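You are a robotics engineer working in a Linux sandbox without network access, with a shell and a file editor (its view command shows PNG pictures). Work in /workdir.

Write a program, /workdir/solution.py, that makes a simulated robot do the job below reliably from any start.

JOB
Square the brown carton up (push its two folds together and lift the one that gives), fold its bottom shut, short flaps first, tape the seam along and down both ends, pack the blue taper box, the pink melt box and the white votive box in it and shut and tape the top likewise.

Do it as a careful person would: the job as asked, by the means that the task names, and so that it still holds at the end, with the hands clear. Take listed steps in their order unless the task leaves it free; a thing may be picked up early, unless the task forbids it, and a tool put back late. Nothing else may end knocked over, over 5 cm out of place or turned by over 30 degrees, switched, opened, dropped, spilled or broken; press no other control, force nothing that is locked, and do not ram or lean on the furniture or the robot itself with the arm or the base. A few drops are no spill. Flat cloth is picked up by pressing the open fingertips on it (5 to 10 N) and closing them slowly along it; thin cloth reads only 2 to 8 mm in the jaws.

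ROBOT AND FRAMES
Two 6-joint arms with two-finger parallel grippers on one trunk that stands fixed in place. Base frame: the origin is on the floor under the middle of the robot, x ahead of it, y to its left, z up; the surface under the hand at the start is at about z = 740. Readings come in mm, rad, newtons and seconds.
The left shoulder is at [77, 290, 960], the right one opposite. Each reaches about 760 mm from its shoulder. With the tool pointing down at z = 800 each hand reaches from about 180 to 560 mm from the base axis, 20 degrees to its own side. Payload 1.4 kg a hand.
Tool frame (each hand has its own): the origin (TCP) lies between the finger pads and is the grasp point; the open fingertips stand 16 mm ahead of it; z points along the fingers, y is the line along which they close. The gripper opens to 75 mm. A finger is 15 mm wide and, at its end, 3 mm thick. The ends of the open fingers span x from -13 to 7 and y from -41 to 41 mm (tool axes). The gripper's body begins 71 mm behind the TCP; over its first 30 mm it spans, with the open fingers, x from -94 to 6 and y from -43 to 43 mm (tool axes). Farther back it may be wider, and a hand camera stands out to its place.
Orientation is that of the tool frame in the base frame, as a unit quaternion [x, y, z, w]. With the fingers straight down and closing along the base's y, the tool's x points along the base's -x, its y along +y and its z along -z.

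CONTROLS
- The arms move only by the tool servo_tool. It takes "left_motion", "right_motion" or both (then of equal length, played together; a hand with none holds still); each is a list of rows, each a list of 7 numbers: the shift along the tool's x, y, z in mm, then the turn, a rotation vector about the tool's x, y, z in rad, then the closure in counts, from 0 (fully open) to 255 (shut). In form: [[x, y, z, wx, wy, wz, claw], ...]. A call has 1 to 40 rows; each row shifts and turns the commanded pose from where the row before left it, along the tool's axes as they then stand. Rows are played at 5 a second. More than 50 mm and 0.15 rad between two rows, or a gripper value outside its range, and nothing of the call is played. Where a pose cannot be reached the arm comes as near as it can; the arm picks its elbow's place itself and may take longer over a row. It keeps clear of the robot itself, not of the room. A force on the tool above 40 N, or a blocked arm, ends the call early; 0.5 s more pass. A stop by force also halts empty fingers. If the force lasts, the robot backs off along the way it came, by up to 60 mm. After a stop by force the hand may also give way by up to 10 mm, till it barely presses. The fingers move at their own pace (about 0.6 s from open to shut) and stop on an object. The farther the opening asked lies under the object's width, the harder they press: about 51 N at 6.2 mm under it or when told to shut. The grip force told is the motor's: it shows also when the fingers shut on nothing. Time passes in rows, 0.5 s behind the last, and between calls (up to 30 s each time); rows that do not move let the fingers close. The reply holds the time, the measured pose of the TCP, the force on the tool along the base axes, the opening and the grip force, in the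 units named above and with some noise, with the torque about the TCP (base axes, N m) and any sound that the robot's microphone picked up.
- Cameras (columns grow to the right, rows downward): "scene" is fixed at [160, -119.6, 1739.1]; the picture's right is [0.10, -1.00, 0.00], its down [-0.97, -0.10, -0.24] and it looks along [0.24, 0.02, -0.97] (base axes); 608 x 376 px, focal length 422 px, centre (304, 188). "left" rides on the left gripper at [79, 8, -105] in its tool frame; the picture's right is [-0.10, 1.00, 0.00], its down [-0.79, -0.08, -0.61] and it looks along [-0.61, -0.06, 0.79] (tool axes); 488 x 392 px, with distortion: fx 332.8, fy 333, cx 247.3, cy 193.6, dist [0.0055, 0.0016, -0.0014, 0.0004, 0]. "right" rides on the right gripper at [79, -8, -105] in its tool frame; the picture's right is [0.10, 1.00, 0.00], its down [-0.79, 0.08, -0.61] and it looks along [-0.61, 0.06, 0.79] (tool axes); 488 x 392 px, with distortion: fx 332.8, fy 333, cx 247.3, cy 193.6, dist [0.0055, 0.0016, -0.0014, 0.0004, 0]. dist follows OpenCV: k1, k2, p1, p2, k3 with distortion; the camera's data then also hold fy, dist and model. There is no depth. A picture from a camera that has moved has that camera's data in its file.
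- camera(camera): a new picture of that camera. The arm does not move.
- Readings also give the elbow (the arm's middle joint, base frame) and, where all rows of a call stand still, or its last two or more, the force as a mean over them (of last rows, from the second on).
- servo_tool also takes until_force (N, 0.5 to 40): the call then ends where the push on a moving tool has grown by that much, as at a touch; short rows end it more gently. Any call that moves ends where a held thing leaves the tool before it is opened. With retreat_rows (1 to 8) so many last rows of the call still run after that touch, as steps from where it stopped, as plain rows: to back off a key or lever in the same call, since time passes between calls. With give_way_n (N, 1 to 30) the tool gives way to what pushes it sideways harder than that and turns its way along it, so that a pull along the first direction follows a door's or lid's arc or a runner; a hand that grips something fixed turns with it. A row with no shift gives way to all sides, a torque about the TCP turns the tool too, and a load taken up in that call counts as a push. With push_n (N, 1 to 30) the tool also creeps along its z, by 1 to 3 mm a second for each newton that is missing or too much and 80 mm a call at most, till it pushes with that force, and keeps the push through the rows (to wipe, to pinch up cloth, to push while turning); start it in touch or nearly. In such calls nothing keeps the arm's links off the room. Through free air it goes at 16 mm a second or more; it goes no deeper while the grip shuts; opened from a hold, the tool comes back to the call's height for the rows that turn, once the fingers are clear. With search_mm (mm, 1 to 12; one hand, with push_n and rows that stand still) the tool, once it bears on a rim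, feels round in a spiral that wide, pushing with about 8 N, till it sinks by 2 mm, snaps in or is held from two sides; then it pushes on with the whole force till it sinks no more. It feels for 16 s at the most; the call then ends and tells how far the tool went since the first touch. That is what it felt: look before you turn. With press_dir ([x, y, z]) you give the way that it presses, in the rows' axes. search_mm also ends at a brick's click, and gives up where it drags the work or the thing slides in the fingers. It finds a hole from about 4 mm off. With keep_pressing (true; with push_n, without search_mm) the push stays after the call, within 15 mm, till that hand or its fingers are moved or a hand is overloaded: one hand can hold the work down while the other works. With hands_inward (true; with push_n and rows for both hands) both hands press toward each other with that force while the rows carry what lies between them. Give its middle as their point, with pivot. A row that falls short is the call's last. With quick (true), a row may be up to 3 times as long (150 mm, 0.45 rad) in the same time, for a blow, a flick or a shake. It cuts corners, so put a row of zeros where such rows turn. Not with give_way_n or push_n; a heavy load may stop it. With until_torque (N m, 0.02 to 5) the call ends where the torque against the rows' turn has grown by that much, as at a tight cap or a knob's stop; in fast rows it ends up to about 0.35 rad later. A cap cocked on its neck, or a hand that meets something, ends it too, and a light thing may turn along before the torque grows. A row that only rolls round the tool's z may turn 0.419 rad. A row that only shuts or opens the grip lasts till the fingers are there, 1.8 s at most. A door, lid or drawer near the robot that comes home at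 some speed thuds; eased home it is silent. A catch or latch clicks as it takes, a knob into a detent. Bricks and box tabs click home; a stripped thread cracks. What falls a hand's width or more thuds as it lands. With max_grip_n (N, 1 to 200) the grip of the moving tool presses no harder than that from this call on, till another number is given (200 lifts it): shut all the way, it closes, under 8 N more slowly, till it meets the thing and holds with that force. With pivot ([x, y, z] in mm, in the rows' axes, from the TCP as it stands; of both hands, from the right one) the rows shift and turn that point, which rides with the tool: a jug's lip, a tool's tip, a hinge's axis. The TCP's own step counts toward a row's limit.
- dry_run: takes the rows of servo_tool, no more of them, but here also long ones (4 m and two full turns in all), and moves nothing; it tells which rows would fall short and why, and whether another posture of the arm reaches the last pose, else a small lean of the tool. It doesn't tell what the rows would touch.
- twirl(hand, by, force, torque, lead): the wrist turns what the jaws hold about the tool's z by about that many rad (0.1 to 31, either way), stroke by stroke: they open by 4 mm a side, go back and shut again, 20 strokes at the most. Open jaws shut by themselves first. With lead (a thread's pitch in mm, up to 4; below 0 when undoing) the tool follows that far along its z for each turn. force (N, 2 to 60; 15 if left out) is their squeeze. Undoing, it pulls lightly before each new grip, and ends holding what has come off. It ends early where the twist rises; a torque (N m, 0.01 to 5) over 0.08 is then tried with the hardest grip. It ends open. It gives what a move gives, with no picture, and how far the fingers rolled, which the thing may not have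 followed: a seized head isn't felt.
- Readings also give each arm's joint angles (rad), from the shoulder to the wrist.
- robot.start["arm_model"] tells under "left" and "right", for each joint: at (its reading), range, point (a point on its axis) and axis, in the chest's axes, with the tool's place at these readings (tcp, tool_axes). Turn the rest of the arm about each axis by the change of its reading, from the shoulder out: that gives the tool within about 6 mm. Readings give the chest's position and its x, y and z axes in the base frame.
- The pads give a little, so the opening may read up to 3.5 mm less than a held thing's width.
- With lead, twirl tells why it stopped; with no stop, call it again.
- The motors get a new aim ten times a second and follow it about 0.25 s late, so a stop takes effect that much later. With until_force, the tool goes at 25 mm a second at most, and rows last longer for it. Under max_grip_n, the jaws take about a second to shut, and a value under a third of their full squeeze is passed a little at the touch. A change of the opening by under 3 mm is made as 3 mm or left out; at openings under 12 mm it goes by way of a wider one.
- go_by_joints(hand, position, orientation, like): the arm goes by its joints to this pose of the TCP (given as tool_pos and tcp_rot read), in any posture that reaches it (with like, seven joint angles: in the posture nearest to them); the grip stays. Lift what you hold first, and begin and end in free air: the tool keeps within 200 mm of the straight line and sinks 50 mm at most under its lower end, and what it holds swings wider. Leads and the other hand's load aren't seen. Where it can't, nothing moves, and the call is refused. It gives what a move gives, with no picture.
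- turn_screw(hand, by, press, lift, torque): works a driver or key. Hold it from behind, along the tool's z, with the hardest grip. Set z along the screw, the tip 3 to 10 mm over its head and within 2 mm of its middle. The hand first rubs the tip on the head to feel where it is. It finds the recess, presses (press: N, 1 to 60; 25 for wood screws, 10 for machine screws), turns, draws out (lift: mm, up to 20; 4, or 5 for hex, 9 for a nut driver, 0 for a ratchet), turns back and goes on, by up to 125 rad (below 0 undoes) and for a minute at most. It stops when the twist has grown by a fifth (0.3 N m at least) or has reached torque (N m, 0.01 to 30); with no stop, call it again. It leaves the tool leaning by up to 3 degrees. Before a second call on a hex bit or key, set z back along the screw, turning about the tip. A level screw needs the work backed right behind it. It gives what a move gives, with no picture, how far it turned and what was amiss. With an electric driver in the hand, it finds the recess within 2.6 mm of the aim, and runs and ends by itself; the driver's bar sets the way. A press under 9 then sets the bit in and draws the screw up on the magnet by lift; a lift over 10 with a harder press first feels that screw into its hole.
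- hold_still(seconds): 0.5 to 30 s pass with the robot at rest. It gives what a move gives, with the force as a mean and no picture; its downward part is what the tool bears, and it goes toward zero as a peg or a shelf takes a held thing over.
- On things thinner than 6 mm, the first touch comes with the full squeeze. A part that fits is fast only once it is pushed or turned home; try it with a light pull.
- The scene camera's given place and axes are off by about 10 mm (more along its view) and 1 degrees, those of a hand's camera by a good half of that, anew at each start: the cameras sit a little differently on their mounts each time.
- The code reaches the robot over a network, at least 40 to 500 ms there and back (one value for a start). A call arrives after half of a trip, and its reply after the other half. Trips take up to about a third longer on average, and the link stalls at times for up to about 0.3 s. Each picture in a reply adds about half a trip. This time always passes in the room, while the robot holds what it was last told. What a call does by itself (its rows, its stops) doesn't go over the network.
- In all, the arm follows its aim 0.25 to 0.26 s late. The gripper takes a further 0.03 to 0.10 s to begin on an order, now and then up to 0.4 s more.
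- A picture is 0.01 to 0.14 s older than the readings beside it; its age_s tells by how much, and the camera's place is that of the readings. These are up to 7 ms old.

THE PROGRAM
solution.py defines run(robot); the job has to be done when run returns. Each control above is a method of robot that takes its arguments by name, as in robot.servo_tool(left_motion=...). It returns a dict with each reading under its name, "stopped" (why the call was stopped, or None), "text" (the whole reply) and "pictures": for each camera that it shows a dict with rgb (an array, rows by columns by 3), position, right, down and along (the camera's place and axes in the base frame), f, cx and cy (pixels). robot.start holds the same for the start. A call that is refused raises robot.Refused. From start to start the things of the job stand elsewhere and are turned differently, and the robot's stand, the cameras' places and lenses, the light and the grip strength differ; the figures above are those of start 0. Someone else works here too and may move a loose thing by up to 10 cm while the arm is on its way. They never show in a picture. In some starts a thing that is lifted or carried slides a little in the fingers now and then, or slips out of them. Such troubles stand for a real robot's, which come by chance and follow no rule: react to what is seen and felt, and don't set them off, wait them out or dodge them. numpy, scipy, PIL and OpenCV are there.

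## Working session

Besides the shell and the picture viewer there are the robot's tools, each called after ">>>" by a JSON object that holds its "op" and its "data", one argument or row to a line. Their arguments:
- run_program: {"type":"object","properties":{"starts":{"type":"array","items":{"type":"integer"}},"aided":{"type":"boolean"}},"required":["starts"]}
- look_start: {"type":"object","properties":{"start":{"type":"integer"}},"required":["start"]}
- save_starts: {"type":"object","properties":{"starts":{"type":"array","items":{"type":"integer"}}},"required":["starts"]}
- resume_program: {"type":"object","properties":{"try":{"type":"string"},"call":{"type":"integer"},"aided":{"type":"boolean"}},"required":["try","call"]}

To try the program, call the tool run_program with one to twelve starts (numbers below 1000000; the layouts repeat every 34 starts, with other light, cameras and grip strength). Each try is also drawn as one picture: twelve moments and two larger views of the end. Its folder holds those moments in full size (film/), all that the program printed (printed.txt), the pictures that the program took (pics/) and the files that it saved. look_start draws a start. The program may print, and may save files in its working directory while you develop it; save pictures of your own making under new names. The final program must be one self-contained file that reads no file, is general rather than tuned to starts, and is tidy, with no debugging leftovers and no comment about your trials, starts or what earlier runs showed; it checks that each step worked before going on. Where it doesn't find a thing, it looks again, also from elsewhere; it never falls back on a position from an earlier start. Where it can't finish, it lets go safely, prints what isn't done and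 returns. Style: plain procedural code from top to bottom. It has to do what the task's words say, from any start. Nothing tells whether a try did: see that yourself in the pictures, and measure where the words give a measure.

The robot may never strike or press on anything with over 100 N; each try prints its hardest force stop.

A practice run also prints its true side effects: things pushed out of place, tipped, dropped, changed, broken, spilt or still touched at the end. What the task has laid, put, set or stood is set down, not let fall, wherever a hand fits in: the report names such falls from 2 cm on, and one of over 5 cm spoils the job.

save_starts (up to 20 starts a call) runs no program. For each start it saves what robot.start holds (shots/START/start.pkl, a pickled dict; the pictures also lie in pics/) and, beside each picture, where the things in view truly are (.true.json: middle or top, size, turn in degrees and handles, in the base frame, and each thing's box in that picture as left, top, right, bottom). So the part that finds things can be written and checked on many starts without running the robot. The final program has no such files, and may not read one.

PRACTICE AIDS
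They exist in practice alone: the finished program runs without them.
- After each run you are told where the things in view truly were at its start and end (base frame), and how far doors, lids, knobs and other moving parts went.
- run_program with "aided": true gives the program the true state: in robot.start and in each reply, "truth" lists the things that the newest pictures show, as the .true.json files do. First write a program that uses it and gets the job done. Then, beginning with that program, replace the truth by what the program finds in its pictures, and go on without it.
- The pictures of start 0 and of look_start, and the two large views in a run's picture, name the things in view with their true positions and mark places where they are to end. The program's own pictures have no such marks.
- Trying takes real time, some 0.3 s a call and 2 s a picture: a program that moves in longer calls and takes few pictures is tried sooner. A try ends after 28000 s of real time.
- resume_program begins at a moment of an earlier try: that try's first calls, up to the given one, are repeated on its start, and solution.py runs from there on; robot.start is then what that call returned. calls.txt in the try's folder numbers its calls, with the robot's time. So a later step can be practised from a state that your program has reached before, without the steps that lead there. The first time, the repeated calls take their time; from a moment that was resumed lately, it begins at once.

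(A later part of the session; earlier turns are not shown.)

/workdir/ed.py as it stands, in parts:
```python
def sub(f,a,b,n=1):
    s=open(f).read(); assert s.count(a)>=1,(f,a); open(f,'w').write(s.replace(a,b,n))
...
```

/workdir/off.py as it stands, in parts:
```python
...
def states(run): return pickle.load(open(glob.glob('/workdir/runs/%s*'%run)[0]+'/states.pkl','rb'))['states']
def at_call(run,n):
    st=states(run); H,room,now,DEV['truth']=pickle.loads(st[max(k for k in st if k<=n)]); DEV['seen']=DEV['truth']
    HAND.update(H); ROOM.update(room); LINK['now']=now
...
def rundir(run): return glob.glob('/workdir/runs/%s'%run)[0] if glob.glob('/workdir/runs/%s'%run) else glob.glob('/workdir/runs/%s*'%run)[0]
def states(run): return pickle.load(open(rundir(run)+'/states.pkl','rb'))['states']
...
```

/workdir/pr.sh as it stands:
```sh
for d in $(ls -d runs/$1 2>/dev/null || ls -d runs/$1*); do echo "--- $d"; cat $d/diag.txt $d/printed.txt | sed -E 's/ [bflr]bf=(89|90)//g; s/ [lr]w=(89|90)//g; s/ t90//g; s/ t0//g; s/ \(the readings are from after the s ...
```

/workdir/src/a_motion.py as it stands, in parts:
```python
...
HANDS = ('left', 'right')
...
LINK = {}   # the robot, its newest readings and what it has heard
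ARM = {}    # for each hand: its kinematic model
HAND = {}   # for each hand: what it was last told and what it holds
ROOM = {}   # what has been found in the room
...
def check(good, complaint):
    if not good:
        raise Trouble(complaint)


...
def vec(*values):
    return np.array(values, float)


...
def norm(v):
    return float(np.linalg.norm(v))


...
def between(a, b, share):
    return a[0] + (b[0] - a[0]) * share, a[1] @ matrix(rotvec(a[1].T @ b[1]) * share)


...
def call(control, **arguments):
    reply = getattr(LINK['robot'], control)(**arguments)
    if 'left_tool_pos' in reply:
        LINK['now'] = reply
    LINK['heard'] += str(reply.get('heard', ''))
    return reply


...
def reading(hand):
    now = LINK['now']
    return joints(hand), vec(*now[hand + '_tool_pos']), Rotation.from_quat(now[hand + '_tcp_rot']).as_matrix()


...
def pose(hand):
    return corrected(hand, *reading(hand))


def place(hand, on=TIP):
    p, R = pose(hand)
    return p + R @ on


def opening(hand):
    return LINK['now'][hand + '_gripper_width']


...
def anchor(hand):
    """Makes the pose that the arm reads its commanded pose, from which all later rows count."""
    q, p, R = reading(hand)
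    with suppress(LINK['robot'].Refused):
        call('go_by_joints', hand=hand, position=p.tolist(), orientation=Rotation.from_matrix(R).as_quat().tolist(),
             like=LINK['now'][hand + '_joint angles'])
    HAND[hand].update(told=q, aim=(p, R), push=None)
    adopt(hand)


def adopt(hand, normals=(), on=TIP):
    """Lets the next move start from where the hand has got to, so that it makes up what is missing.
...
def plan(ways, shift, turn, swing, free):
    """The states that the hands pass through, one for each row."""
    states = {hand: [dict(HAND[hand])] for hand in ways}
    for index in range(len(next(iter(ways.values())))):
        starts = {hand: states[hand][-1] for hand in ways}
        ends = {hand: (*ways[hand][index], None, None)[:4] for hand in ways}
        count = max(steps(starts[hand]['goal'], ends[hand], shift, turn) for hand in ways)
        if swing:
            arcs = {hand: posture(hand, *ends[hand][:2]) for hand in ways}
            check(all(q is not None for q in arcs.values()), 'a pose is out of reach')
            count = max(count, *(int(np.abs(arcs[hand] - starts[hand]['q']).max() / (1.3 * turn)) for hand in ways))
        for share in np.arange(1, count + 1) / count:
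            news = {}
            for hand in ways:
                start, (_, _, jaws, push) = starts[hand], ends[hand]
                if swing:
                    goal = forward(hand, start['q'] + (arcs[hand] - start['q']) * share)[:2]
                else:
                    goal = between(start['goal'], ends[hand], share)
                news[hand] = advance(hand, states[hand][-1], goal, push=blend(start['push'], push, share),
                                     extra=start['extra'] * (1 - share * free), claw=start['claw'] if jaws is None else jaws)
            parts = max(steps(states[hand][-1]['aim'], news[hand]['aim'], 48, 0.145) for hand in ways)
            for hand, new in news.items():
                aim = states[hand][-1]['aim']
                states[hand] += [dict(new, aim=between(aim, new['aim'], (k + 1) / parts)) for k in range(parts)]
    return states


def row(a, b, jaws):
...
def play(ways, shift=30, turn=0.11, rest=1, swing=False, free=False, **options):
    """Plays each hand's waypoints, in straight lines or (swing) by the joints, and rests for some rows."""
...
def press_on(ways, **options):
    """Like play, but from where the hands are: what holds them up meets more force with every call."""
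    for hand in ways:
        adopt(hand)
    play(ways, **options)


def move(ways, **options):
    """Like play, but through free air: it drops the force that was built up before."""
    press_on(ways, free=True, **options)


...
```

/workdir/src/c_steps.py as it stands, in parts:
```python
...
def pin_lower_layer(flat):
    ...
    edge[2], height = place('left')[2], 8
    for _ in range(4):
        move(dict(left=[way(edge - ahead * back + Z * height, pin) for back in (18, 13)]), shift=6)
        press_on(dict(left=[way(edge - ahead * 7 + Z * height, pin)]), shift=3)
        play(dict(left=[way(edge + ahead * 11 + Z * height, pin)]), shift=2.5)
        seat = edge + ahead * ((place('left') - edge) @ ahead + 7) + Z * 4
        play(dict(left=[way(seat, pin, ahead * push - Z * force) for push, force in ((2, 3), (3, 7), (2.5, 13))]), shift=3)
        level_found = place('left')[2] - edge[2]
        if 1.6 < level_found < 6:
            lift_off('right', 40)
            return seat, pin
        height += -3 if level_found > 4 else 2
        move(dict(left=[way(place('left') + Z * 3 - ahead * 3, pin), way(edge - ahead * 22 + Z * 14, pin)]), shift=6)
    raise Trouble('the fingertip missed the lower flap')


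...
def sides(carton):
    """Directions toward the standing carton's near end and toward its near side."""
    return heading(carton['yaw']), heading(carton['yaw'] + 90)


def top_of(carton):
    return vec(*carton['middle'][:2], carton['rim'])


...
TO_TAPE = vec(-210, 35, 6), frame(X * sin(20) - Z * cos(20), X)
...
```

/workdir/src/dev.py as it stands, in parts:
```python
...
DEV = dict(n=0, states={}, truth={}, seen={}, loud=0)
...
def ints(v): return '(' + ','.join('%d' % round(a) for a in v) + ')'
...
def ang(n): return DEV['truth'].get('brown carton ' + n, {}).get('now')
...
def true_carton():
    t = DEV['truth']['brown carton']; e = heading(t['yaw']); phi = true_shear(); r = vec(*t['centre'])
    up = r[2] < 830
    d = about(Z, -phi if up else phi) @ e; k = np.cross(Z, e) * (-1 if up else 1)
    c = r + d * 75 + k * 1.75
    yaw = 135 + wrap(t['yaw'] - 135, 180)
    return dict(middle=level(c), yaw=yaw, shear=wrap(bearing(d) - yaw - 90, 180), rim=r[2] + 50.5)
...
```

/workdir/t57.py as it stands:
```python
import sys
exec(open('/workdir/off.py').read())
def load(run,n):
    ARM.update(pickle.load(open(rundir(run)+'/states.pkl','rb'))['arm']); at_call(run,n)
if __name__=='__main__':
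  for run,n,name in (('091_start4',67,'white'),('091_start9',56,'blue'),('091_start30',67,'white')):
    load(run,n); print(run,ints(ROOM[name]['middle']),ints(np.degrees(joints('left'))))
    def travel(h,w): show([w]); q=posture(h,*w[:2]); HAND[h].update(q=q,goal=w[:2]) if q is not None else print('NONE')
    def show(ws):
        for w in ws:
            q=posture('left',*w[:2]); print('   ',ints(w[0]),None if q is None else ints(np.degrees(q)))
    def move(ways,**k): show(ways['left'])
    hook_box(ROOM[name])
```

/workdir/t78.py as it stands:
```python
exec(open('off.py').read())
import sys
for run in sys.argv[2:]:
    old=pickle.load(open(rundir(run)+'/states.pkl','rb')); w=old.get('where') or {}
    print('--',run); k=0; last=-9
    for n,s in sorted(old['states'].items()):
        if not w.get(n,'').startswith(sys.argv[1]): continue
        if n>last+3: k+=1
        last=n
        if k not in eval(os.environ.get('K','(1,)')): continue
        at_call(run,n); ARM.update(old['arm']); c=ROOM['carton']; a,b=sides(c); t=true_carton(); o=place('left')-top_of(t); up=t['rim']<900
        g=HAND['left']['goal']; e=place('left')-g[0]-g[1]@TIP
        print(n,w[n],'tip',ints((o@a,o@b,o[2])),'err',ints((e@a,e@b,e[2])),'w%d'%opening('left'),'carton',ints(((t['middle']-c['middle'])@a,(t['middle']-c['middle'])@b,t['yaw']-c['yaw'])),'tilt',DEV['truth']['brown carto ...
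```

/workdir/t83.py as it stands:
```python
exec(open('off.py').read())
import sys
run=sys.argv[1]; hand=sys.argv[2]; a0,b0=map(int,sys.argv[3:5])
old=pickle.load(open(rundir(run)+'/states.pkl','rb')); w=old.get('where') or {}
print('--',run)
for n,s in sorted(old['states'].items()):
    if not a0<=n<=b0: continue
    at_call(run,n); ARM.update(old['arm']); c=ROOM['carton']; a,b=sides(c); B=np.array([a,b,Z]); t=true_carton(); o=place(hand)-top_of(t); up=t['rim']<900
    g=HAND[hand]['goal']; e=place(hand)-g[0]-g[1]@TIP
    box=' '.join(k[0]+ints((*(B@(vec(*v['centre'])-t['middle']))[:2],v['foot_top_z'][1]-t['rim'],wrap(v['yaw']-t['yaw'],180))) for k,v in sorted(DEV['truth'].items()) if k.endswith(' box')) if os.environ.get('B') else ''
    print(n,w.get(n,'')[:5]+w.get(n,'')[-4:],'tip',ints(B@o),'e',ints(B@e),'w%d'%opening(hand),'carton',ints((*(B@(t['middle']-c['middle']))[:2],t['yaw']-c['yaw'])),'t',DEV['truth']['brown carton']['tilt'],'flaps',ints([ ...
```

```bash
cd /workdir && for s in 6 17 24 32 88; do G='contents' sh pr.sh 095_start$s | tail -1; done; for s in 6 17 32; do n=$(G='== 21' sh pr.sh 095_start$s | tail -1 | sed -E 's/ #([0-9]+).*/\1/'); B=1 python t83.py 095_start$s right $((n+2)) $((n+10)) | grep -E 'shove120[034]' | sed -E 's/carton.*z \([^)]*\)//' | sed -n '1p;4,5p'; done
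```

```text
    contents [('b', '(-1,-7,747,773,0,0)'), ('p', '(-51,-8,773,807,-84,0)'), ('w', '(3,-6,773,813,-90,0)')] (416,-16) 51
    contents [('b', '(-1,-5,747,773,1,0)'), ('p', '(-50,-6,773,807,-81,0)'), ('w', '(4,-4,773,813,-88,0)')] (404,-21) 50
    contents [('b', '(1,-14,747,773,2,0)'), ('p', '(-52,-2,773,807,-86,0)'), ('w', '(5,-4,773,813,-89,0)')] (416,-14) 51
    contents [('b', '(-4,-11,747,773,0,0)'), ('p', '(-50,-1,773,807,-85,0)'), ('w', '(5,-2,773,813,-90,0)')] (414,-13) 51
    contents [('b', '(4,-18,747,773,1,0)'), ('p', '(-54,-4,773,807,-84,0)'), ('w', '(1,-3,773,813,-90,0)')] (454,-3) 50
607 shove1200 tip (-98,40,-48) e (-1,8,3) w0  b(-4,-6,-70,1) p(-50,-7,-36,-84) w(3,-5,-30,-90)
610 shove1203 tip (-56,32,-36) e (3,0,5) w74  b(1,-8,-70,-2) p(15,-19,-36,83) w(64,-8,-30,83)
611 shove1204 tip (-46,32,99) e (-2,0,1) w18  b(1,-8,-70,-2) p(16,-19,-36,83) w(64,-7,-30,83)
483 shove1200 tip (-105,37,-50) e (-3,5,0) w0  b(-3,-5,-70,1) p(-52,-6,-36,-82) w(2,-4,-30,-88)
486 shove1203 tip (-62,36,-37) e (-1,0,4) w74  b(5,-4,-70,1) p(4,-14,-36,79) w(54,-10,-30,79)
487 shove1204 tip (-48,38,100) e (-2,2,3) w0  b(5,-4,-70,1) p(6,-14,-36,78) w(55,-9,-30,78)
474 shove1200 tip (-97,40,-49) e (0,5,1) w1  b(-3,-10,-70,1) p(-48,0,-36,-85) w(6,-1,-30,-90)
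477 shove1203 tip (-61,36,-37) e (-1,2,4) w74  b(-3,-11,-70,0) p(8,-9,-36,79) w(56,-8,-30,79)
478 shove1204 tip (-46,37,100) e (0,2,2) w14  b(-3,-11,-70,0) p(9,-9,-36,78) w(58,-8,-30,78)
```

```bash
cd /workdir && G='!!|tape|== 1[34]|== 2[67]|heard|standing' sh pr.sh 095_start16 | awk '/== 13/{f=1} f' | cut -c1-150 | head -60; G='!!|tape|heard|== 2[67]|standing' sh pr.sh 095_start32 | awk '/== 26/{f=1} f' | cut -c1-170 | head -40
```

```text
 #277 673s == 13 tape the bottom [15:55] root(476,-47,866) y145 bbf=46 fbf=38 lw=87 rw=87
!! #288 tape the bottom: stopped in row 5 (right hand): the held thing left the tool; the comma tape:1594 ready_gun:1581 shift_gun:1574
#307 s standing  (429,-108,145,-3,916) err(-4,-2,0,-1) true(90,91,38,47) fit(69,97)
#319 s standing  (443,-94,143,-3,918) err(-2,-1,0,-1) true(89,91,41,55) fit(49,68)
!! #319 tape the bottom: the long flaps did not close tape:1599
#331 s standing  (445,-88,141,-3,916) err(-3,-2,0,-1) true(90,91,41,50) fit(66,98)
#343 s standing  (442,-92,142,-3,916) err(-3,-1,0,-1) true(90,91,90,90) fit(37,74)
   #349 tape_seam:1390 heard: rip
   #350 tape_seam:1391 heard: rip
   #354 tape_seam:1397 heard: rip
   #356 tape_seam:1399 heard: rip
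   #357 tape_seam:1399 heard: rip
   #362 tape_seam:1402 heard: rip
   #363 tape_seam:1402 heard: rip
   #364 tape_seam:1402 heard: rip, rip
   #365 tape_seam:1402 heard: rip
   #366 tape_seam:1402 heard: rip
   #367 tape_seam:1407 heard: rip
   #376 tape_seam:1413 heard: snap, rip
   #379 tape_seam:1414 heard: snap
#389 s standing  tape100 (441,-90,142,-2,916) err(-2,-2,0,-1) true(90,91,90,90) fit(51,97)
!! #389 tape the bottom: the tape did not run in one piece tape:1604
#406 s standing  tape100 (441,-90,142,-2,916) err(-2,-1,0,-1) true(90,91,90,90) fit(51,97)
#418 s standing  tape66 (457,-103,143,-2,916) err(-1,-3,0,-1) true(90,91,90,90) fit(42,75)
!! #418 tape the bottom: the long flaps did not close tape:1599
 #429 984s == 13 GAVE UP [16:04] root(503,-50,866) y143
GAVE UP at 13 tape the bottom the long flaps did not close [3, 4, 13, 13, 13, 13]
 #553 1303s == 26 tape the top [16:10] root(380,-178,792) y147 btf=35 ftf=34 ltf=87 lw=88 rtf=87 rw=88
#556 s standing  (420,-112,147,2,842) err(-1,0,0,0) true(88,88,34,36) fit(77,96)
#568 s standing  (419,-112,147,2,842) err(0,0,0,0) true(90,90,90,90) fit(36,70)
   #578 tape_seam:1397 heard: rip
   #583 steady:1351 heard: rip
   #597 tape_seam:1409 right hand out of reach, approached as far as the arm can: row 8 (row 8: the arm would meet the robot's body; short by 4.0 mm and 0.0 rad)
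!! #599 tape the top: a move fell short tape:1601 tape_seam:1409 fly:1380
#612 s standing  (418,-113,148,2,842) err(1,-1,0,0) true(88,88,53,53) fit(67,91)
#624 s standing  (418,-113,148,2,842) err(0,0,0,0) true(90,90,90,90) fit(35,70)
   #630 tape_seam:1390 heard: rip
   #631 tape_seam:1391 heard: rip
   #634 tape_seam:1397 heard: rip
   #637 tape_seam:1399 heard: rip
   #638 tape_seam:1399 heard: rip
   #640 steady:1354 heard: rip
   #643 tape_seam:1402 heard: rip
   #644 tape_seam:1402 heard: rip
   #645 tape_seam:1402 heard: rip, rip
   #646 tape_seam:1402 heard: rip
   #647 tape_seam:1402 heard: rip
   #649 tape_seam:1407 heard: rip
   #661 tape_seam:1415 heard: snap
#670 s standing  tape100 (419,-113,148,2,842) err(0,-1,0,0) true(90,90,90,90) fit(57,96)
!! #670 tape the top: the tape did not run in one piece tape:1604
#674 s standing  tape100 (419,-113,148,2,842) err(0,-1,0,0) true(90,90,90,90) fit(57,95)
#686 s standing  tape61 (436,-131,149,2,842) err(1,-1,0,0) true(90,90,90,90) fit(38,72)
!! #686 tape the top: the long flaps did not close tape:1599
#698 s standing  tape100 (436,-133,150,2,842) err(1,-1,0,0) true(90,90,90,90) fit(58,99)
#710 s standing  tape58 (451,-148,151,2,842) err(1,-1,0,0) true(90,90,90,90) fit(40,66)
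!! #710 tape the top: the long flaps did not close tape:1599
 #721 1653s == 26 GAVE UP [16:22] root(418,-222,792) y152
GAVE UP at 26 tape the top the long flaps did not close [26, 26, 26, 26]
```

```bash
cd /workdir && K='(1,2)' python t78.py hold_shut 095_start16 095_start32 | cut -c1-135; cat t59.py; python t59.py 095_start32 569 599 | cut -c1-150
```

```text
-- 095_start16
312 hold_shut:1212 tip (54,7,102) err (-3,3,3) w74 carton (-2,-4,0) tilt 90 flaps (90,91,38,47) F (8,-3,-3) (55,30,58,56,103,14) (0,1,0
313 hold_shut:1213 tip (58,9,63) err (0,2,3) w74 carton (-4,-7,-1) tilt 90 flaps (90,91,44,47) F (-5,3,3) (54,28,70,46,103,14) (0,0,0)
314 hold_shut:1215 tip (60,21,41) err (0,1,-1) w74 carton (-4,-20,-1) tilt 86 flaps (90,91,66,47) F (-5,2,5) (54,27,77,40,103,14) (0,1,
315 hold_shut:1215 tip (59,24,18) err (7,0,-12) w62 carton (2,-24,-3) tilt 90 flaps (89,91,80,52) F (-1,1,7) (54,28,79,39,103,14) (0,-2
316 hold_shut:1215 tip (60,30,16) err (7,0,-2) w47 carton (2,-29,-3) tilt 90 flaps (89,91,41,56) F (-2,3,14) (54,27,81,38,103,14) (0,-2
317 hold_shut:1215 tip (60,29,18) err (7,2,10) w41 carton (2,-27,-3) tilt 90 flaps (89,91,41,54) F (5,0,22) (54,26,82,36,102,14) (1,-1,
318 hold_shut:1215 tip (61,29,9) err (0,6,7) w41 carton (-6,-23,-2) tilt 90 flaps (89,91,41,55) F (6,1,22) (54,27,84,32,102,14) (2,1,-1
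336 hold_shut:1212 tip (54,7,101) err (-2,4,2) w74 carton (-1,-3,0) tilt 90 flaps (90,91,41,50) F (7,-2,-4) (50,27,62,53,99,8) (0,1,0)
337 hold_shut:1213 tip (56,3,58) err (-1,0,-1) w74 carton (-2,-3,0) tilt 90 flaps (90,91,42,50) F (-7,2,2) (50,26,74,43,99,7) (0,0,0)
338 hold_shut:1215 tip (62,0,35) err (5,-1,-6) w74 carton (-2,-1,0) tilt 90 flaps (90,91,56,54) F (-6,2,4) (50,25,79,40,99,7) (0,-1,0)
339 hold_shut:1215 tip (63,1,25) err (7,1,-4) w61 carton (-1,-1,0) tilt 90 flaps (90,91,67,66) F (-3,1,7) (50,25,81,38,99,7) (0,-2,0)
340 hold_shut:1215 tip (65,-2,13) err (8,-1,-5) w45 carton (-2,1,0) tilt 90 flaps (90,91,81,82) F (-3,1,10) (50,25,84,35,99,7) (0,-2,0)
341 hold_shut:1215 tip (64,-3,4) err (8,-1,-4) w39 carton (-2,2,0) tilt 90 flaps (90,91,90,90) F (2,0,16) (50,26,86,33,99,7) (0,-2,0)
342 hold_shut:1215 tip (65,-2,3) err (8,-1,-1) w39 carton (-2,2,0) tilt 90 flaps (90,91,90,90) F (5,-1,21) (50,25,87,32,99,7) (0,-1,0)
-- 095_start32
271 hold_shut:1212 tip (54,2,101) err (-1,2,2) w74 carton (1,0,0) tilt 90 flaps (94,92,36,32) F (5,-2,-2) (48,24,68,54,98,9) (0,0,0)
272 hold_shut:1213 tip (56,-2,61) err (1,-2,1) w74 carton (-1,0,0) tilt 90 flaps (94,92,36,34) F (-7,2,2) (48,23,78,46,98,9) (0,0,0)
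273 hold_shut:1215 tip (56,0,42) err (0,1,1) w74 carton (-1,1,0) tilt 90 flaps (94,92,46,45) F (-4,0,6) (48,22,83,40,98,9) (0,0,0)
274 hold_shut:1215 tip (58,2,26) err (2,-1,-4) w61 carton (-1,-3,0) tilt 90 flaps (94,92,64,59) F (-1,1,12) (48,23,85,39,98,9) (0,-1,0)
275 hold_shut:1215 tip (59,3,12) err (3,0,-6) w45 carton (0,-3,0) tilt 90 flaps (94,92,80,78) F (-4,1,12) (48,23,88,36,98,9) (0,-1,0)
276 hold_shut:1215 tip (59,3,3) err (4,-1,-5) w39 carton (0,-3,0) tilt 90 flaps (94,92,88,88) F (-1,0,12) (48,24,89,34,98,9) (0,-1,0)
277 hold_shut:1215 tip (59,2,0) err (4,-1,-4) w39 carton (0,-3,0) tilt 90 flaps (94,92,90,90) F (-1,0,16) (48,24,90,33,98,9) (0,-1,0)
561 hold_shut:1212 tip (54,4,101) err (-1,3,1) w74 carton (0,-1,0) tilt 90 flaps (88,88,34,36) F (6,-3,-2) (54,26,81,40,103,18) (0,0,0)
562 hold_shut:1213 tip (59,-1,59) err (3,-2,-2) w74 carton (0,-1,0) tilt 90 flaps (88,88,36,36) F (0,1,4) (54,28,88,33,103,17) (0,-1,0)
563 hold_shut:1215 tip (55,0,41) err (-1,0,-1) w74 carton (0,-1,0) tilt 90 flaps (88,88,44,47) F (0,0,6) (54,28,91,27,103,17) (0,0,0)
564 hold_shut:1215 tip (56,0,25) err (2,0,-5) w60 carton (0,0,0) tilt 90 flaps (89,89,62,64) F (1,0,11) (54,30,93,25,103,17) (0,-1,0)
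565 hold_shut:1215 tip (57,-2,15) err (3,-2,-4) w45 carton (0,0,0) tilt 90 flaps (89,89,76,75) F (1,1,12) (54,30,94,23,103,17) (0,-1,0)
566 hold_shut:1215 tip (58,-2,1) err (4,-2,-8) w39 carton (0,0,0) tilt 90 flaps (90,90,90,90) F (-1,1,13) (54,31,96,21,103,17) (0,-1,0)
567 hold_shut:1215 tip (59,-1,1) err (4,-1,-4) w39 carton (0,0,0) tilt 90 flaps (90,90,90,90) F (-2,1,12) (54,31,96,21,103,17) (0,-1,0)
import sys
exec(open('t57.py').read().split("if __name__")[0])
run=sys.argv[1]; old=pickle.load(open(rundir(run)+'/states.pkl','rb')); ARM.update(old['arm']); last=None
for k in range(int(sys.argv[2]),int(sys.argv[3])+1):
    if k in old['states']:
        at_call(run,k); t=true_carton(); a,b=sides(ROOM['carton']); top=top_of(ROOM['carton']); rel=lambda p: ints([(p-top)@a,(p-top)@b,p[2]-top[2]])
        part='bottom' if t['rim']>900 else 'top'; roller=TO_TAPE[1].T@-TO_TAPE[0]
        line='c%s y%d f%s'%(rel(top_of(t)),t['yaw'],ints([ang('%s %s flap'%(n,part)) or 0 for n in ('front','back')]))
        print(k,old['where'][k].split(':')[0][:5],line,'L',rel(place('left')),ints(LINK['now']['left_ft_force']),'R',rel(place('right',roller)))
569 arch c(0,0,0) y147 f(90,90) L (59,-1,0) (1,-2,13) R (-176,0,-43)
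570 tape_ c(0,0,0) y147 f(90,90) L (59,-1,0) (0,-2,12) R (-147,3,-55)
571 tape_ c(0,0,0) y147 f(90,90) L (59,-1,0) (1,-2,13) R (-122,1,-54)
572 tape_ c(0,0,0) y147 f(90,90) L (59,-1,0) (0,-2,13) R (-120,2,-56)
573 tape_ c(0,0,0) y147 f(90,90) L (59,-1,0) (-1,-1,12) R (-118,1,-56)
574 tape_ c(0,0,0) y147 f(90,90) L (59,-1,0) (0,0,13) R (-119,-1,-35)
575 tape_ c(0,0,0) y147 f(90,90) L (59,-1,0) (0,-1,13) R (-120,-1,-13)
576 tape_ c(0,0,0) y147 f(90,90) L (59,-1,0) (1,-2,11) R (-108,-10,7)
577 tape_ c(0,0,0) y147 f(90,90) L (59,-1,0) (0,-1,12) R (-94,2,23)
578 tape_ c(0,0,0) y147 f(90,90) L (59,-1,0) (1,-1,11) R (-89,4,10)
579 tape_ c(0,0,0) y147 f(90,90) L (59,-1,0) (1,-2,11) R (-90,2,9)
580 tape_ c(0,0,0) y147 f(90,90) L (59,-1,0) (1,-1,11) R (-92,-4,7)
581 tape_ c(0,0,0) y147 f(90,90) L (60,-1,0) (1,0,12) R (-61,0,8)
582 tape_ c(0,0,0) y147 f(90,90) L (60,-1,0) (0,0,12) R (-37,-2,8)
583 stead c(1,1,0) y148 f(53,90) L (71,-3,21) (0,0,-3) R (-36,-1,9)
584 stead c(1,1,0) y148 f(53,90) L (44,-60,5) (0,-1,2) R (-36,-2,8)
585 stead c(1,1,0) y148 f(53,90) L (47,-60,1) (0,0,6) R (-35,-2,8)
586 stead c(1,1,0) y148 f(53,90) L (49,-59,-3) (2,2,20) R (-35,-2,8)
587 tape_ c(1,1,0) y148 f(53,90) L (49,-59,-3) (0,1,19) R (-19,1,8)
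588 tape_ c(1,1,0) y148 f(53,90) L (49,-59,-3) (-1,3,19) R (10,4,9)
589 tape_ c(1,1,0) y148 f(53,90) L (49,-59,-3) (0,2,18) R (38,6,9)
590 tape_ c(1,1,0) y148 f(53,90) L (49,-59,-3) (0,2,18) R (57,6,8)
591 tape_ c(1,1,0) y148 f(53,90) L (49,-59,-3) (0,2,19) R (67,7,8)
592 tape_ c(1,1,0) y148 f(53,90) L (49,-59,-3) (0,2,18) R (71,7,8)
593 tape_ c(1,1,0) y148 f(53,90) L (49,-59,-3) (-1,2,18) R (72,5,9)
594 tape_ c(1,1,0) y148 f(53,90) L (49,-59,-3) (0,3,19) R (74,4,8)
595 tape_ c(1,1,0) y148 f(53,90) L (49,-59,-3) (-1,2,19) R (91,-5,9)
596 tape_ c(1,1,0) y148 f(53,90) L (49,-59,-3) (-1,2,20) R (88,-2,13)
599 ancho c(1,1,0) y148 f(53,86) L (47,-57,3) (-1,2,5) R (131,3,8)
```

```bash
cd /workdir && cat > t85.py <<'E'
exec(open('off.py').read())
import sys
run=sys.argv[1]; old=pickle.load(open(rundir(run)+'/states.pkl','rb')); ARM.update(old['arm']); last=None
for k in eval(sys.argv[2]):
    if k in old['states']:
        at_call(run,k); t=true_carton(); a,b=sides(t); top=top_of(t); B=np.array([a,b,Z]); roller=TO_TAPE[1].T@-TO_TAPE[0]
        g=DEV['truth']['green tape gun']; p,R=pose('right'); inhand=TO_TAPE[1]@R.T@(vec(*g['centre'])-p)+TO_TAPE[0]
        Rg=R@TO_TAPE[1].T
        print(k,old['where'][k][:4]+old['where'][k][-4:],'R',ints(B@(place('right',roller)-top)),'gun',ints(inhand),'y%d t%d'%(g['yaw'],g['tilt']),'axis',ints(100*B@Rg[:,2]),'w%.1f'%opening('right'),'F',ints(B@LINK['now']['right_ft_force']),[x for x in g if x not in('name','centre','yaw','tilt')] if k==0 else '')
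E
python t85.py 095_start32 '[559,560,569,572,573,574,575,576,578,580,582,588,615,616,625,628,629,630,631,632,634,636,638,644]'; python - <<'E'
exec(open('off.py').read())
at_call('095_start32',573); print(DEV['truth']['green tape gun']); print(list(DEV['truth']))
E
```

```text
560 take1335 R (-204,128,-26) gun (-146,51,-4) y70 t0 axis (0,1,100) w21.8 F (0,-1,-6) 
569 arch:483 R (-176,1,-43) gun (-145,48,-8) y30 t97 axis (1,100,0) w21.8 F (-6,-3,-3) 
572 tape1387 R (-120,3,-55) gun (-147,51,-7) y26 t97 axis (0,100,0) w21.8 F (2,1,-6) 
573 tape1390 R (-119,2,-56) gun (-147,52,-6) y26 t97 axis (0,100,0) w21.8 F (-5,1,-2) 
574 tape1390 R (-119,0,-35) gun (-145,51,-7) y28 t97 axis (1,100,0) w21.8 F (-4,-1,-8) 
575 tape1391 R (-120,0,-13) gun (-146,51,-6) y15 t97 axis (1,100,0) w21.8 F (-5,0,-8) 
576 tape1394 R (-108,-9,7) gun (-147,49,-7) y10 t98 axis (-2,100,-3) w21.8 F (-8,-1,0) 
578 tape1397 R (-89,5,11) gun (-146,48,-7) y-8 t96 axis (1,100,1) w21.8 F (-6,-2,-1) 
580 tape1399 R (-93,-3,8) gun (-149,49,-7) y-6 t97 axis (0,100,-1) w21.8 F (-3,1,3) 
582 tape1399 R (-37,-1,9) gun (-148,49,-7) y-2 t97 axis (0,100,0) w21.8 F (-4,-2,2) 
588 tape1402 R (8,3,10) gun (-148,47,-7) y-18 t96 axis (4,100,1) w21.8 F (-3,-3,2) 
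616 take1335 R (-201,124,-29) gun (-146,51,-2) y72 t0 axis (0,1,100) w21.8 F (0,0,-6) 
625 arch:483 R (-179,0,-43) gun (-145,48,-2) y19 t94 axis (0,100,0) w21.8 F (-7,-3,-4) 
628 tape1387 R (-122,1,-55) gun (-148,50,-2) y16 t94 axis (1,100,0) w21.8 F (3,2,-6) 
629 tape1390 R (-121,1,-54) gun (-146,51,-1) y16 t94 axis (1,100,0) w21.8 F (-7,-2,-5) 
630 tape1390 R (-121,-1,-33) gun (-145,50,-1) y13 t94 axis (0,100,-1) w21.8 F (-4,-1,-9) 
631 tape1391 R (-122,-2,-11) gun (-146,50,-1) y5 t95 axis (0,100,-1) w21.8 F (-4,0,-8) 
632 tape1394 R (-110,-9,8) gun (-147,49,-2) y0 t95 axis (-3,100,-2) w21.8 F (-7,-3,-1) 
634 tape1397 R (-93,3,10) gun (-147,47,-1) y-18 t93 axis (2,100,1) w21.8 F (-5,-2,-1) 
636 tape1399 R (-95,0,8) gun (-148,48,-2) y-15 t94 axis (1,100,-1) w21.8 F (-4,0,4) 
638 tape1399 R (-41,0,8) gun (-148,49,-1) y-13 t94 axis (1,100,0) w21.8 F (-5,-2,3) 
644 tape1402 R (8,2,9) gun (-148,48,-2) y-24 t93 axis (1,100,1) w21.8 F (-4,-3,3) 
{'name': 'green tape gun', 'centre': [556.0, -196.0, 937.0], 'size': [307.0, 125.0, 58.0], 'yaw': 26.0, 'tilt': 97, 'foot_top_z': [778.0, 1097.0], 'handles': [[531.0, -192.0, 1029.0]]}
['blue taper box', 'brown carton inside', 'pink melt box', 'white votive box', 'pink wax bloom', 'brown carton front bottom flap', 'brown carton left bottom flap', 'brown carton back bottom flap', 'purple wax rosette', 'concrete candle trough', 'plant board', 'teal wax rosette', 'yellow wax bloom', 'brown carton left wall', 'brown carton back wall', 'tall wax cactus', 'brown carton left top flap', 'carton leaflet', 'brown carton front top flap', 'brown carton back top flap', 'brown carton', 'brown carton right bottom flap', 'green tape gun', 'brown carton right wall', 'garden candle leaflet', 'brown carton right top flap', 'teal tealight holder', 'orange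 wax rosette']
```

```bash
cd /workdir && cat > t86.py <<'E'
exec(open('off.py').read())
import sys,re
for d in sorted(sum([glob.glob('runs/%s'%a) for a in sys.argv[1:]],[])):
    if not os.path.exists(d+'/states.pkl'): continue
    old=pickle.load(open(d+'/states.pkl','rb')); w=old.get('where') or {}; ARM.update(old['arm']); run=d[5:]
    diag=open(d+'/diag.txt').read()
    def z(k):
        H,room,now,T=pickle.loads(old['states'][max(j for j in old['states'] if j<=k)]); HAND.update(H); LINK['now']=now
        if 'taken' not in H['right']: return 0,0
        gr=H['right']['taken'][1]; g=T['green tape gun']; p,R=pose('right'); v=gr[1]@R.T@(vec(*g['centre'])-p)+gr[0]
        return v[2],g['tilt']
    out=[]
    for n in sorted(w):
        if w[n].startswith('take_gun') and not w.get(n+1,'').startswith(('take_gun','grip')):
            arch_=[k for k in range(n,n+14) if w.get(k,'').startswith('arch')]
            if arch_:
                a=arch_[-1]; rips=''.join('r' if re.search(r'#%d \S+ heard: rip'%k,diag) else 's' if re.search(r'#%d \S+ heard: snap'%k,diag) else '.' for k in range(a,a+38))
                out.append('\n    T#%d z %d %d %d %d t%d %s'%(n,z(n-2)[0],z(n)[0],z(a-1)[0],z(a+3)[0],z(a+3)[1],rips))
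    F=[pickle.loads(s)[2]['right_finger_force'] for s in old['states'].values()]
    if out: print(run,'grip %.0f'%max(F),''.join(out))
E
python t86.py '091*' '093*' '094*' '095*' 2>&1 | cut -c1-100
```

```text
095_start16 grip 59 
    T#335 z 1 -2 -2 1 t91 .....rr...r.rr....rrrrrr........s..s..
095_start17 grip 53 
    T#283 z -42 0 0 2 t91 ....rrrr...rrr....rrrr..r.....rrrs....
    T#569 z 2 0 1 3 t91 ....rrrr.r..rr....rrrrr..r....rrrs....
095_start24 grip 55 
    T#294 z -45 0 -1 2 t91 ..r..rrr...rrr....rrrr.r.....r..rrs...
095_start32 grip 58 
    T#270 z -43 -1 -1 3 t91 .....rrr.r..rr....rrrrr...r..r..rrs...
    T#560 z -1 -3 -4 -6 t97 .........r....r.......................
    T#616 z 0 -2 -1 -1 t94 .....rr..r..rr.r..rrrrr.r...........s.
095_start6 grip 61 
    T#404 z -42 -1 -1 0 t90 ....rrrr.r..rrr...rrrr.r....r..rrs....
    T#693 z 2 0 0 1 t91 ....rrrr.r.rrr....rrrr.r......rrr..s..
095_start88 grip 60 
    T#298 z -46 -4 -3 7 t91 .....rr....r.rr....rrrrrr......r.r..s.
```

```bash
cd /workdir && python t85.py 095_start16 'range(365,380)' | sed -E 's/gun \([^)]*\) //; s/axis \([^)]*\) w[0-9.]* //'; python t85.py 095_start88 'range(328,338)' | sed -E 's/gun \([^)]*\) //; s/axis \([^)]*\) w[0-9.]* //';  python t85.py 095_start32 'range(648,662)' | sed -E 's/gun \([^)]*\) //; s/axis \([^)]*\) w[0-9.]* //'; G='heard' sh pr.sh 095_start88 | tail -5; grep -n "" solution.py | sed -n '1404,1418p'
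```

```text
365 tape1402 R (71,-1,1) y-38 t91 F (-1,0,3) 
366 tape1402 R (85,-1,1) y-38 t91 F (-1,0,3) 
367 tape1407 R (89,-1,0) y-38 t90 F (0,0,3) 
368 tape1407 R (95,1,0) y-38 t90 F (-5,3,-2) 
369 tape1407 R (104,-2,1) y-38 t90 F (-4,3,-2) 
370 tape1408 R (98,1,4) y-38 t89 F (0,-1,-8) 
371 tape1409 R (139,0,-23) y-38 t90 F (0,0,-2) 
372 tape1410 R (120,2,-20) y-39 t90 F (5,-3,-4) 
373 tape1410 R (118,-1,-21) y-37 t90 F (8,-3,-4) 
374 tape1412 R (118,-7,-23) y-35 t91 F (9,-4,-4) 
375 tape1412 R (119,-2,-45) y-37 t91 F (3,0,-1) 
376 tape1413 R (120,1,-66) y-37 t91 F (4,0,-1) 
377 tape1413 R (121,-6,-61) y-35 t92 F (4,-1,-7) 
378 tape1413 R (138,0,-62) y-38 t91 F (-4,3,-5) 
379 tape1414 R (136,-1,37) y-38 t90 F (-2,1,-8) 
328 tape1402 R (41,-4,8) y-34 t90 F (-1,-3,4) 
329 tape1402 R (61,-5,6) y-33 t90 F (-1,0,3) 
330 tape1402 R (75,-9,5) y-33 t91 F (-1,1,3) 
331 tape1407 R (82,-8,5) y-33 t91 F (-2,0,3) 
332 tape1407 R (87,-7,4) y-33 t91 F (-3,4,-1) 
333 tape1407 R (99,-11,4) y-32 t90 F (-4,2,-3) 
334 tape1408 R (92,-9,13) y-32 t91 F (0,-2,-5) 
335 tape1409 R (133,-9,-20) y-32 t91 F (0,-1,-1) 
336 tape1410 R (114,-7,-16) y-33 t90 F (5,-3,-4) 
337 tape1410 R (113,-8,-18) y-32 t91 F (7,-4,-3) 
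648 tape1407 R (79,3,8) y-28 t92 F (-2,1,2) 
649 tape1407 R (89,-1,9) y-27 t92 F (-2,-1,-3) 
650 tape1407 R (96,1,8) y-27 t92 F (-4,2,-1) 
651 tape1408 R (96,-2,13) y-26 t92 F (3,-3,-4) 
652 tape1409 R (128,0,-13) y-27 t92 F (0,0,0) 
653 tape1410 R (112,4,-13) y-27 t91 F (5,-2,-5) 
654 tape1410 R (112,-1,-14) y-26 t92 F (8,-2,-6) 
655 tape1412 R (111,-4,-17) y-25 t92 F (8,-3,-4) 
656 tape1412 R (112,1,-36) y-26 t92 F (3,-1,-1) 
657 tape1413 R (112,1,-58) y-26 t93 F (7,1,0) 
658 tape1413 R (113,-6,-56) y-25 t93 F (4,-1,-8) 
659 tape1413 R (133,0,-56) y-27 t92 F (0,-2,-8) 
660 tape1414 R (133,-1,48) y-27 t92 F (0,-1,-7) 
661 tape1415 R (157,0,149) y-26 t93 F (-4,1,-9) 
   #330 tape_seam:1402 heard: rip
   #331 tape_seam:1407 heard: rip
   #338 tape_seam:1412 heard: rip
   #340 tape_seam:1413 heard: rip
   #343 tape_seam:1414 heard: snap
1404:    top = top - shift * 0.35
1405:    for ahead in (86, 93, 99, 105):
1406:        if reached(along) < 93:
1407:            legs[1] += roll((ahead, deck, 36, 0, 5))
1408:    roll((96, deck + 3, 36))
1409:    fly((96, deck + 6, 36), (wall + 12, deck + 4, 34), (wall + 12, -13, 34))
1410:    legs.append(roll((wall, -13, 34, -1.5), (wall, -13, 34, -3.5)))
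1411:    top = top + along * (reached(along) - wall + 2)
1412:    legs[2] += roll((wall, -13, 34, -4.5), (wall, -32, 34, -4.5, 1))
1413:    roll((wall, -54, 34, -4.5, 1), (wall, -54, 48, -3), (wall + 20, -54, 50))
1414:    fly((wall + 20, 50, 50))
1415:    move(dict(right=[at(wall + 45, 50, 50), at(wall + 45, 150, 50)]), shift=15)
1416:    lift_off('left', 60)
1417:    return all('rip' in heard and 'snap' not in heard for heard in legs)
1418:
```

```bash
cd /workdir && for s in 6 17 24 32 88 16; do echo -n "$s: "; G='tape_seam:1(38[0-9]|39[0-4]|41[0-9]) heard' sh pr.sh 095_start$s | grep -v '^---' | sed -E 's/ +#([0-9]+) tape_seam:1([0-9]+) heard: /\1@\2=/; s/, /+/g' | paste -sd' '; done; for p in "6 404" "17 283" "24 294" "32 270" "6 693" "17 569"; do set -- $p; python t85.py 095_start$1 "range($2+36,$2+56)" | grep -E '^[0-9]+ tape14(09|1[0-3])' | sed -E 's/gun \([^)]*\) //; s/axis \([^)]*\) w[0-9.]* //; s/ y-?[0-9]+ t[0-9]+//; s/tape1//; s/ R //; s/ F .*//' | paste -sd' '; done
```

```text
6: 417@390=rip 418@390=rip 419@391=rip 420@394=rip 441@410=rip 444@412=rip 445@413=rip 446@413=snap 706@390=rip 707@390=rip 708@391=rip 709@394=rip 732@412=rip 733@412=rip 734@413=rip+snap+rip 737@414=snap
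17: 296@390=rip 297@390=rip 298@391=rip 299@394=rip 322@412=rip 323@412=rip 324@413=rip 325@413=snap 582@390=rip 583@390=rip 584@391=rip 585@394=rip 608@412=rip 609@412=rip 610@413=rip+snap+rip 611@413=snap
24: 305@387=rip 308@390=rip 309@391=rip 310@394=rip 332@410=rip 335@412=rip 336@413=rip 337@413=snap
32: 284@390=rip 285@391=rip 286@394=rip 308@410=rip 311@412=rip 312@413=rip 313@413=snap 630@390=rip 631@391=rip 661@415=snap
88: 312@390=rip 313@391=rip 338@412=rip 340@413=rip 343@414=snap
16: 349@390=rip 350@391=rip 376@413=snap+rip 379@414=snap
440 409(131,-7,-17) 441 410(109,-4,-13) 442 410(108,-7,-11) 443 412(106,-15,-11) 444 412(108,-8,-36) 445 413(109,-5,-61) 446 413(109,-12,-59) 447 413(130,-9,-60)
319 409(125,-6,-14) 320 410(109,-5,-13) 321 410(108,-9,-12) 322 412(105,-12,-12) 323 412(107,-7,-35) 324 413(106,-7,-57) 325 413(108,-9,-55) 326 413(125,-7,-54)
331 409(126,1,-13) 332 410(108,4,-11) 333 410(107,1,-10) 334 412(105,-5,-12) 335 412(107,1,-35) 336 413(107,3,-57) 337 413(108,-4,-56) 338 413(128,2,-56)
307 409(131,5,-15) 308 410(111,10,-14) 309 410(110,2,-15) 310 412(109,-1,-13) 311 412(110,2,-34) 312 413(111,7,-61) 313 413(111,1,-59) 314 413(130,3,-57)
729 409(132,-6,-18) 730 410(110,1,-14) 731 410(110,-6,-12) 732 412(108,-7,-15) 733 412(109,-3,-38) 734 413(109,-4,-61) 735 413(110,-8,-56) 736 413(134,-6,-56)
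605 409(123,0,-14) 606 410(108,-1,-11) 607 410(107,0,-11) 608 412(106,-2,-12) 609 412(107,1,-35) 610 413(107,2,-57) 611 413(108,-1,-56) 612 413(127,2,-55)
```

```bash
cd /workdir && cat > t87.py <<'E'
exec(open('off.py').read())
import sys
for d in sorted(sum([glob.glob('runs/%s'%a) for a in sys.argv[1:]],[])):
    if not os.path.exists(d+'/states.pkl'): continue
    old=pickle.load(open(d+'/states.pkl','rb')); w=old.get('where') or {}; ARM.update(old['arm']); run=d[5:]; out=[]
    for n in sorted(w):
        if w[n]=='fold_flap:1142' and w.get(n+1)!=w[n] and n in old['states']:
            H,room,now,T=pickle.loads(old['states'][n]); HAND.update(H); ROOM.update(room); LINK['now']=now; DEV['truth']=DEV['seen']=T
            c=ROOM['carton']; h=min(HANDS,key=lambda h:norm(place(h)-top_of(c))); t=true_carton(); a,b=sides(c); up=t['rim']<900
            f=[ang('%s %s flap'%(k,'top' if up else 'bottom')) or 0 for k in('left','right','front','back')]
            out.append('%s%s z%d s%d'%('T' if up else '',h[0],place(h)[2]-c['rim'],(t['middle']-c['middle'])@(b if h=='left' else a))+(ints(f[2:]) if h=='left' else ''))
    print(run[4:],' | '.join(out))
E
python t87.py '095*'
```

```text
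start14 r z12 s-2 | r z11 s1 | l z24 s5(66,-16) | l z38 s-14(46,52)
start16 r z10 s-2 | r z7 s0 | l z28 s1(65,-16) | l z11 s-20(73,75)
start17 r z10 s1 | r z10 s6 | l z17 s9(70,-16) | l z44 s-4(42,50) | Tr z10 s4 | Tr z11 s4 | Tl z16 s19(-11,68) | Tl z42 s-1(49,40)
start2 r z12 s-2 | r z11 s4 | l z22 s2(69,-18) | l z43 s-16(40,49)
start21 r z11 s-1 | r z11 s0 | l z16 s1(71,-20) | l z36 s-17(42,51)
start24 r z11 s0 | r z11 s4 | l z20 s11(67,-12) | l z42 s-4(38,48) | Tr z62 s-35 | Tr z62 s-40 | Tr z63 s-37
start28 
start30 r z13 s1 | r z10 s2 | l z23 s6(65,-15) | l z40 s-11(43,50)
start32 r z10 s0 | r z12 s0 | l z20 s17(65,-12) | l z42 s-6(39,48) | Tr z14 s0 | Tr z14 s0 | Tl z17 s18(-9,65) | Tl z39 s-8(49,39)
start6 r z17 s0 | r z12 s4 | l z4 s30(73,-6) | l z33 s-7(49,56) | Tr z9 s-1 | Tr z11 s0 | Tl z17 s19(-9,65) | Tl z40 s0(48,39)
start86 r z11 s-1 | r z8 s2 | l z26 s5(65,-16) | l z45 s-3(41,47)
start88 r z6 s-8 | r z3 s24 | l z16 s16(70,-13) | l z40 s-3(48,54) | Tr z12 s2 | Tr z4 s16
```

```bash
cd /workdir && cat ed.py && cat > e4.py <<'E'
exec(open('ed.py').read())
# anchor
between(A,"    q, p, R = reading(hand)\n    with suppress(LINK['robot'].Refused):","    adopt(hand)\n\n\ndef adopt",'''    q, p, R = reading(hand)
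    HAND[hand].update(told=q, aim=(p, R), push=None, anchored=False)
    with suppress(LINK['robot'].Refused):
        call('go_by_joints', hand=hand, position=p.tolist(), orientation=Rotation.from_matrix(R).as_quat().tolist(),
             like=LINK['now'][hand + '_joint angles'])
        HAND[hand]['anchored'] = True
''')
sub(A,'''    press_on(ways, free=True, **options)
''','''    for hand in ways:
        if not HAND[hand]['anchored']:
            anchor(hand)
    press_on(ways, free=True, **options)


def wedge(hand, end, normals=(), **options):
    """Presses on among flaps. They spring about between the jaws, so a stop for a thing that has left these does not count."""
    for _ in range(4):
        try:
            adopt(hand, normals)
            return play({hand: [end]}, shift=8, **options)
        except Trouble as trouble:
            check('left the tool' in str(trouble), str(trouble))
''')
sub(C,"if 1.6 < level_found < 6:","if 0.85 < level_found < 6:")
E
python e4.py; sed -n '/^def anchor/,/^def adopt/p' src/a_motion.py
```

```text
def sub(f,a,b,n=1):
    s=open(f).read(); assert s.count(a)>=1,(f,a); open(f,'w').write(s.replace(a,b,n))
def between(f,a,b,new):
    s=open(f).read(); i=s.index(a); j=s.index(b,i); open(f,'w').write(s[:i]+new+s[j:])
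A='src/a_motion.py'; V='src/b_vision.py'; V2='src/b_vision2.py'; W='src/b_vision3.py'; C='src/c_steps.py'; D='src/d_job.py'
def anchor(hand):
    """Makes the pose that the arm reads its commanded pose, from which all later rows count."""
    q, p, R = reading(hand)
    HAND[hand].update(told=q, aim=(p, R), push=None, anchored=False)
    with suppress(LINK['robot'].Refused):
        call('go_by_joints', hand=hand, position=p.tolist(), orientation=Rotation.from_matrix(R).as_quat().tolist(),
             like=LINK['now'][hand + '_joint angles'])
        HAND[hand]['anchored'] = True
    adopt(hand)


def adopt(hand, normals=(), on=TIP):
```

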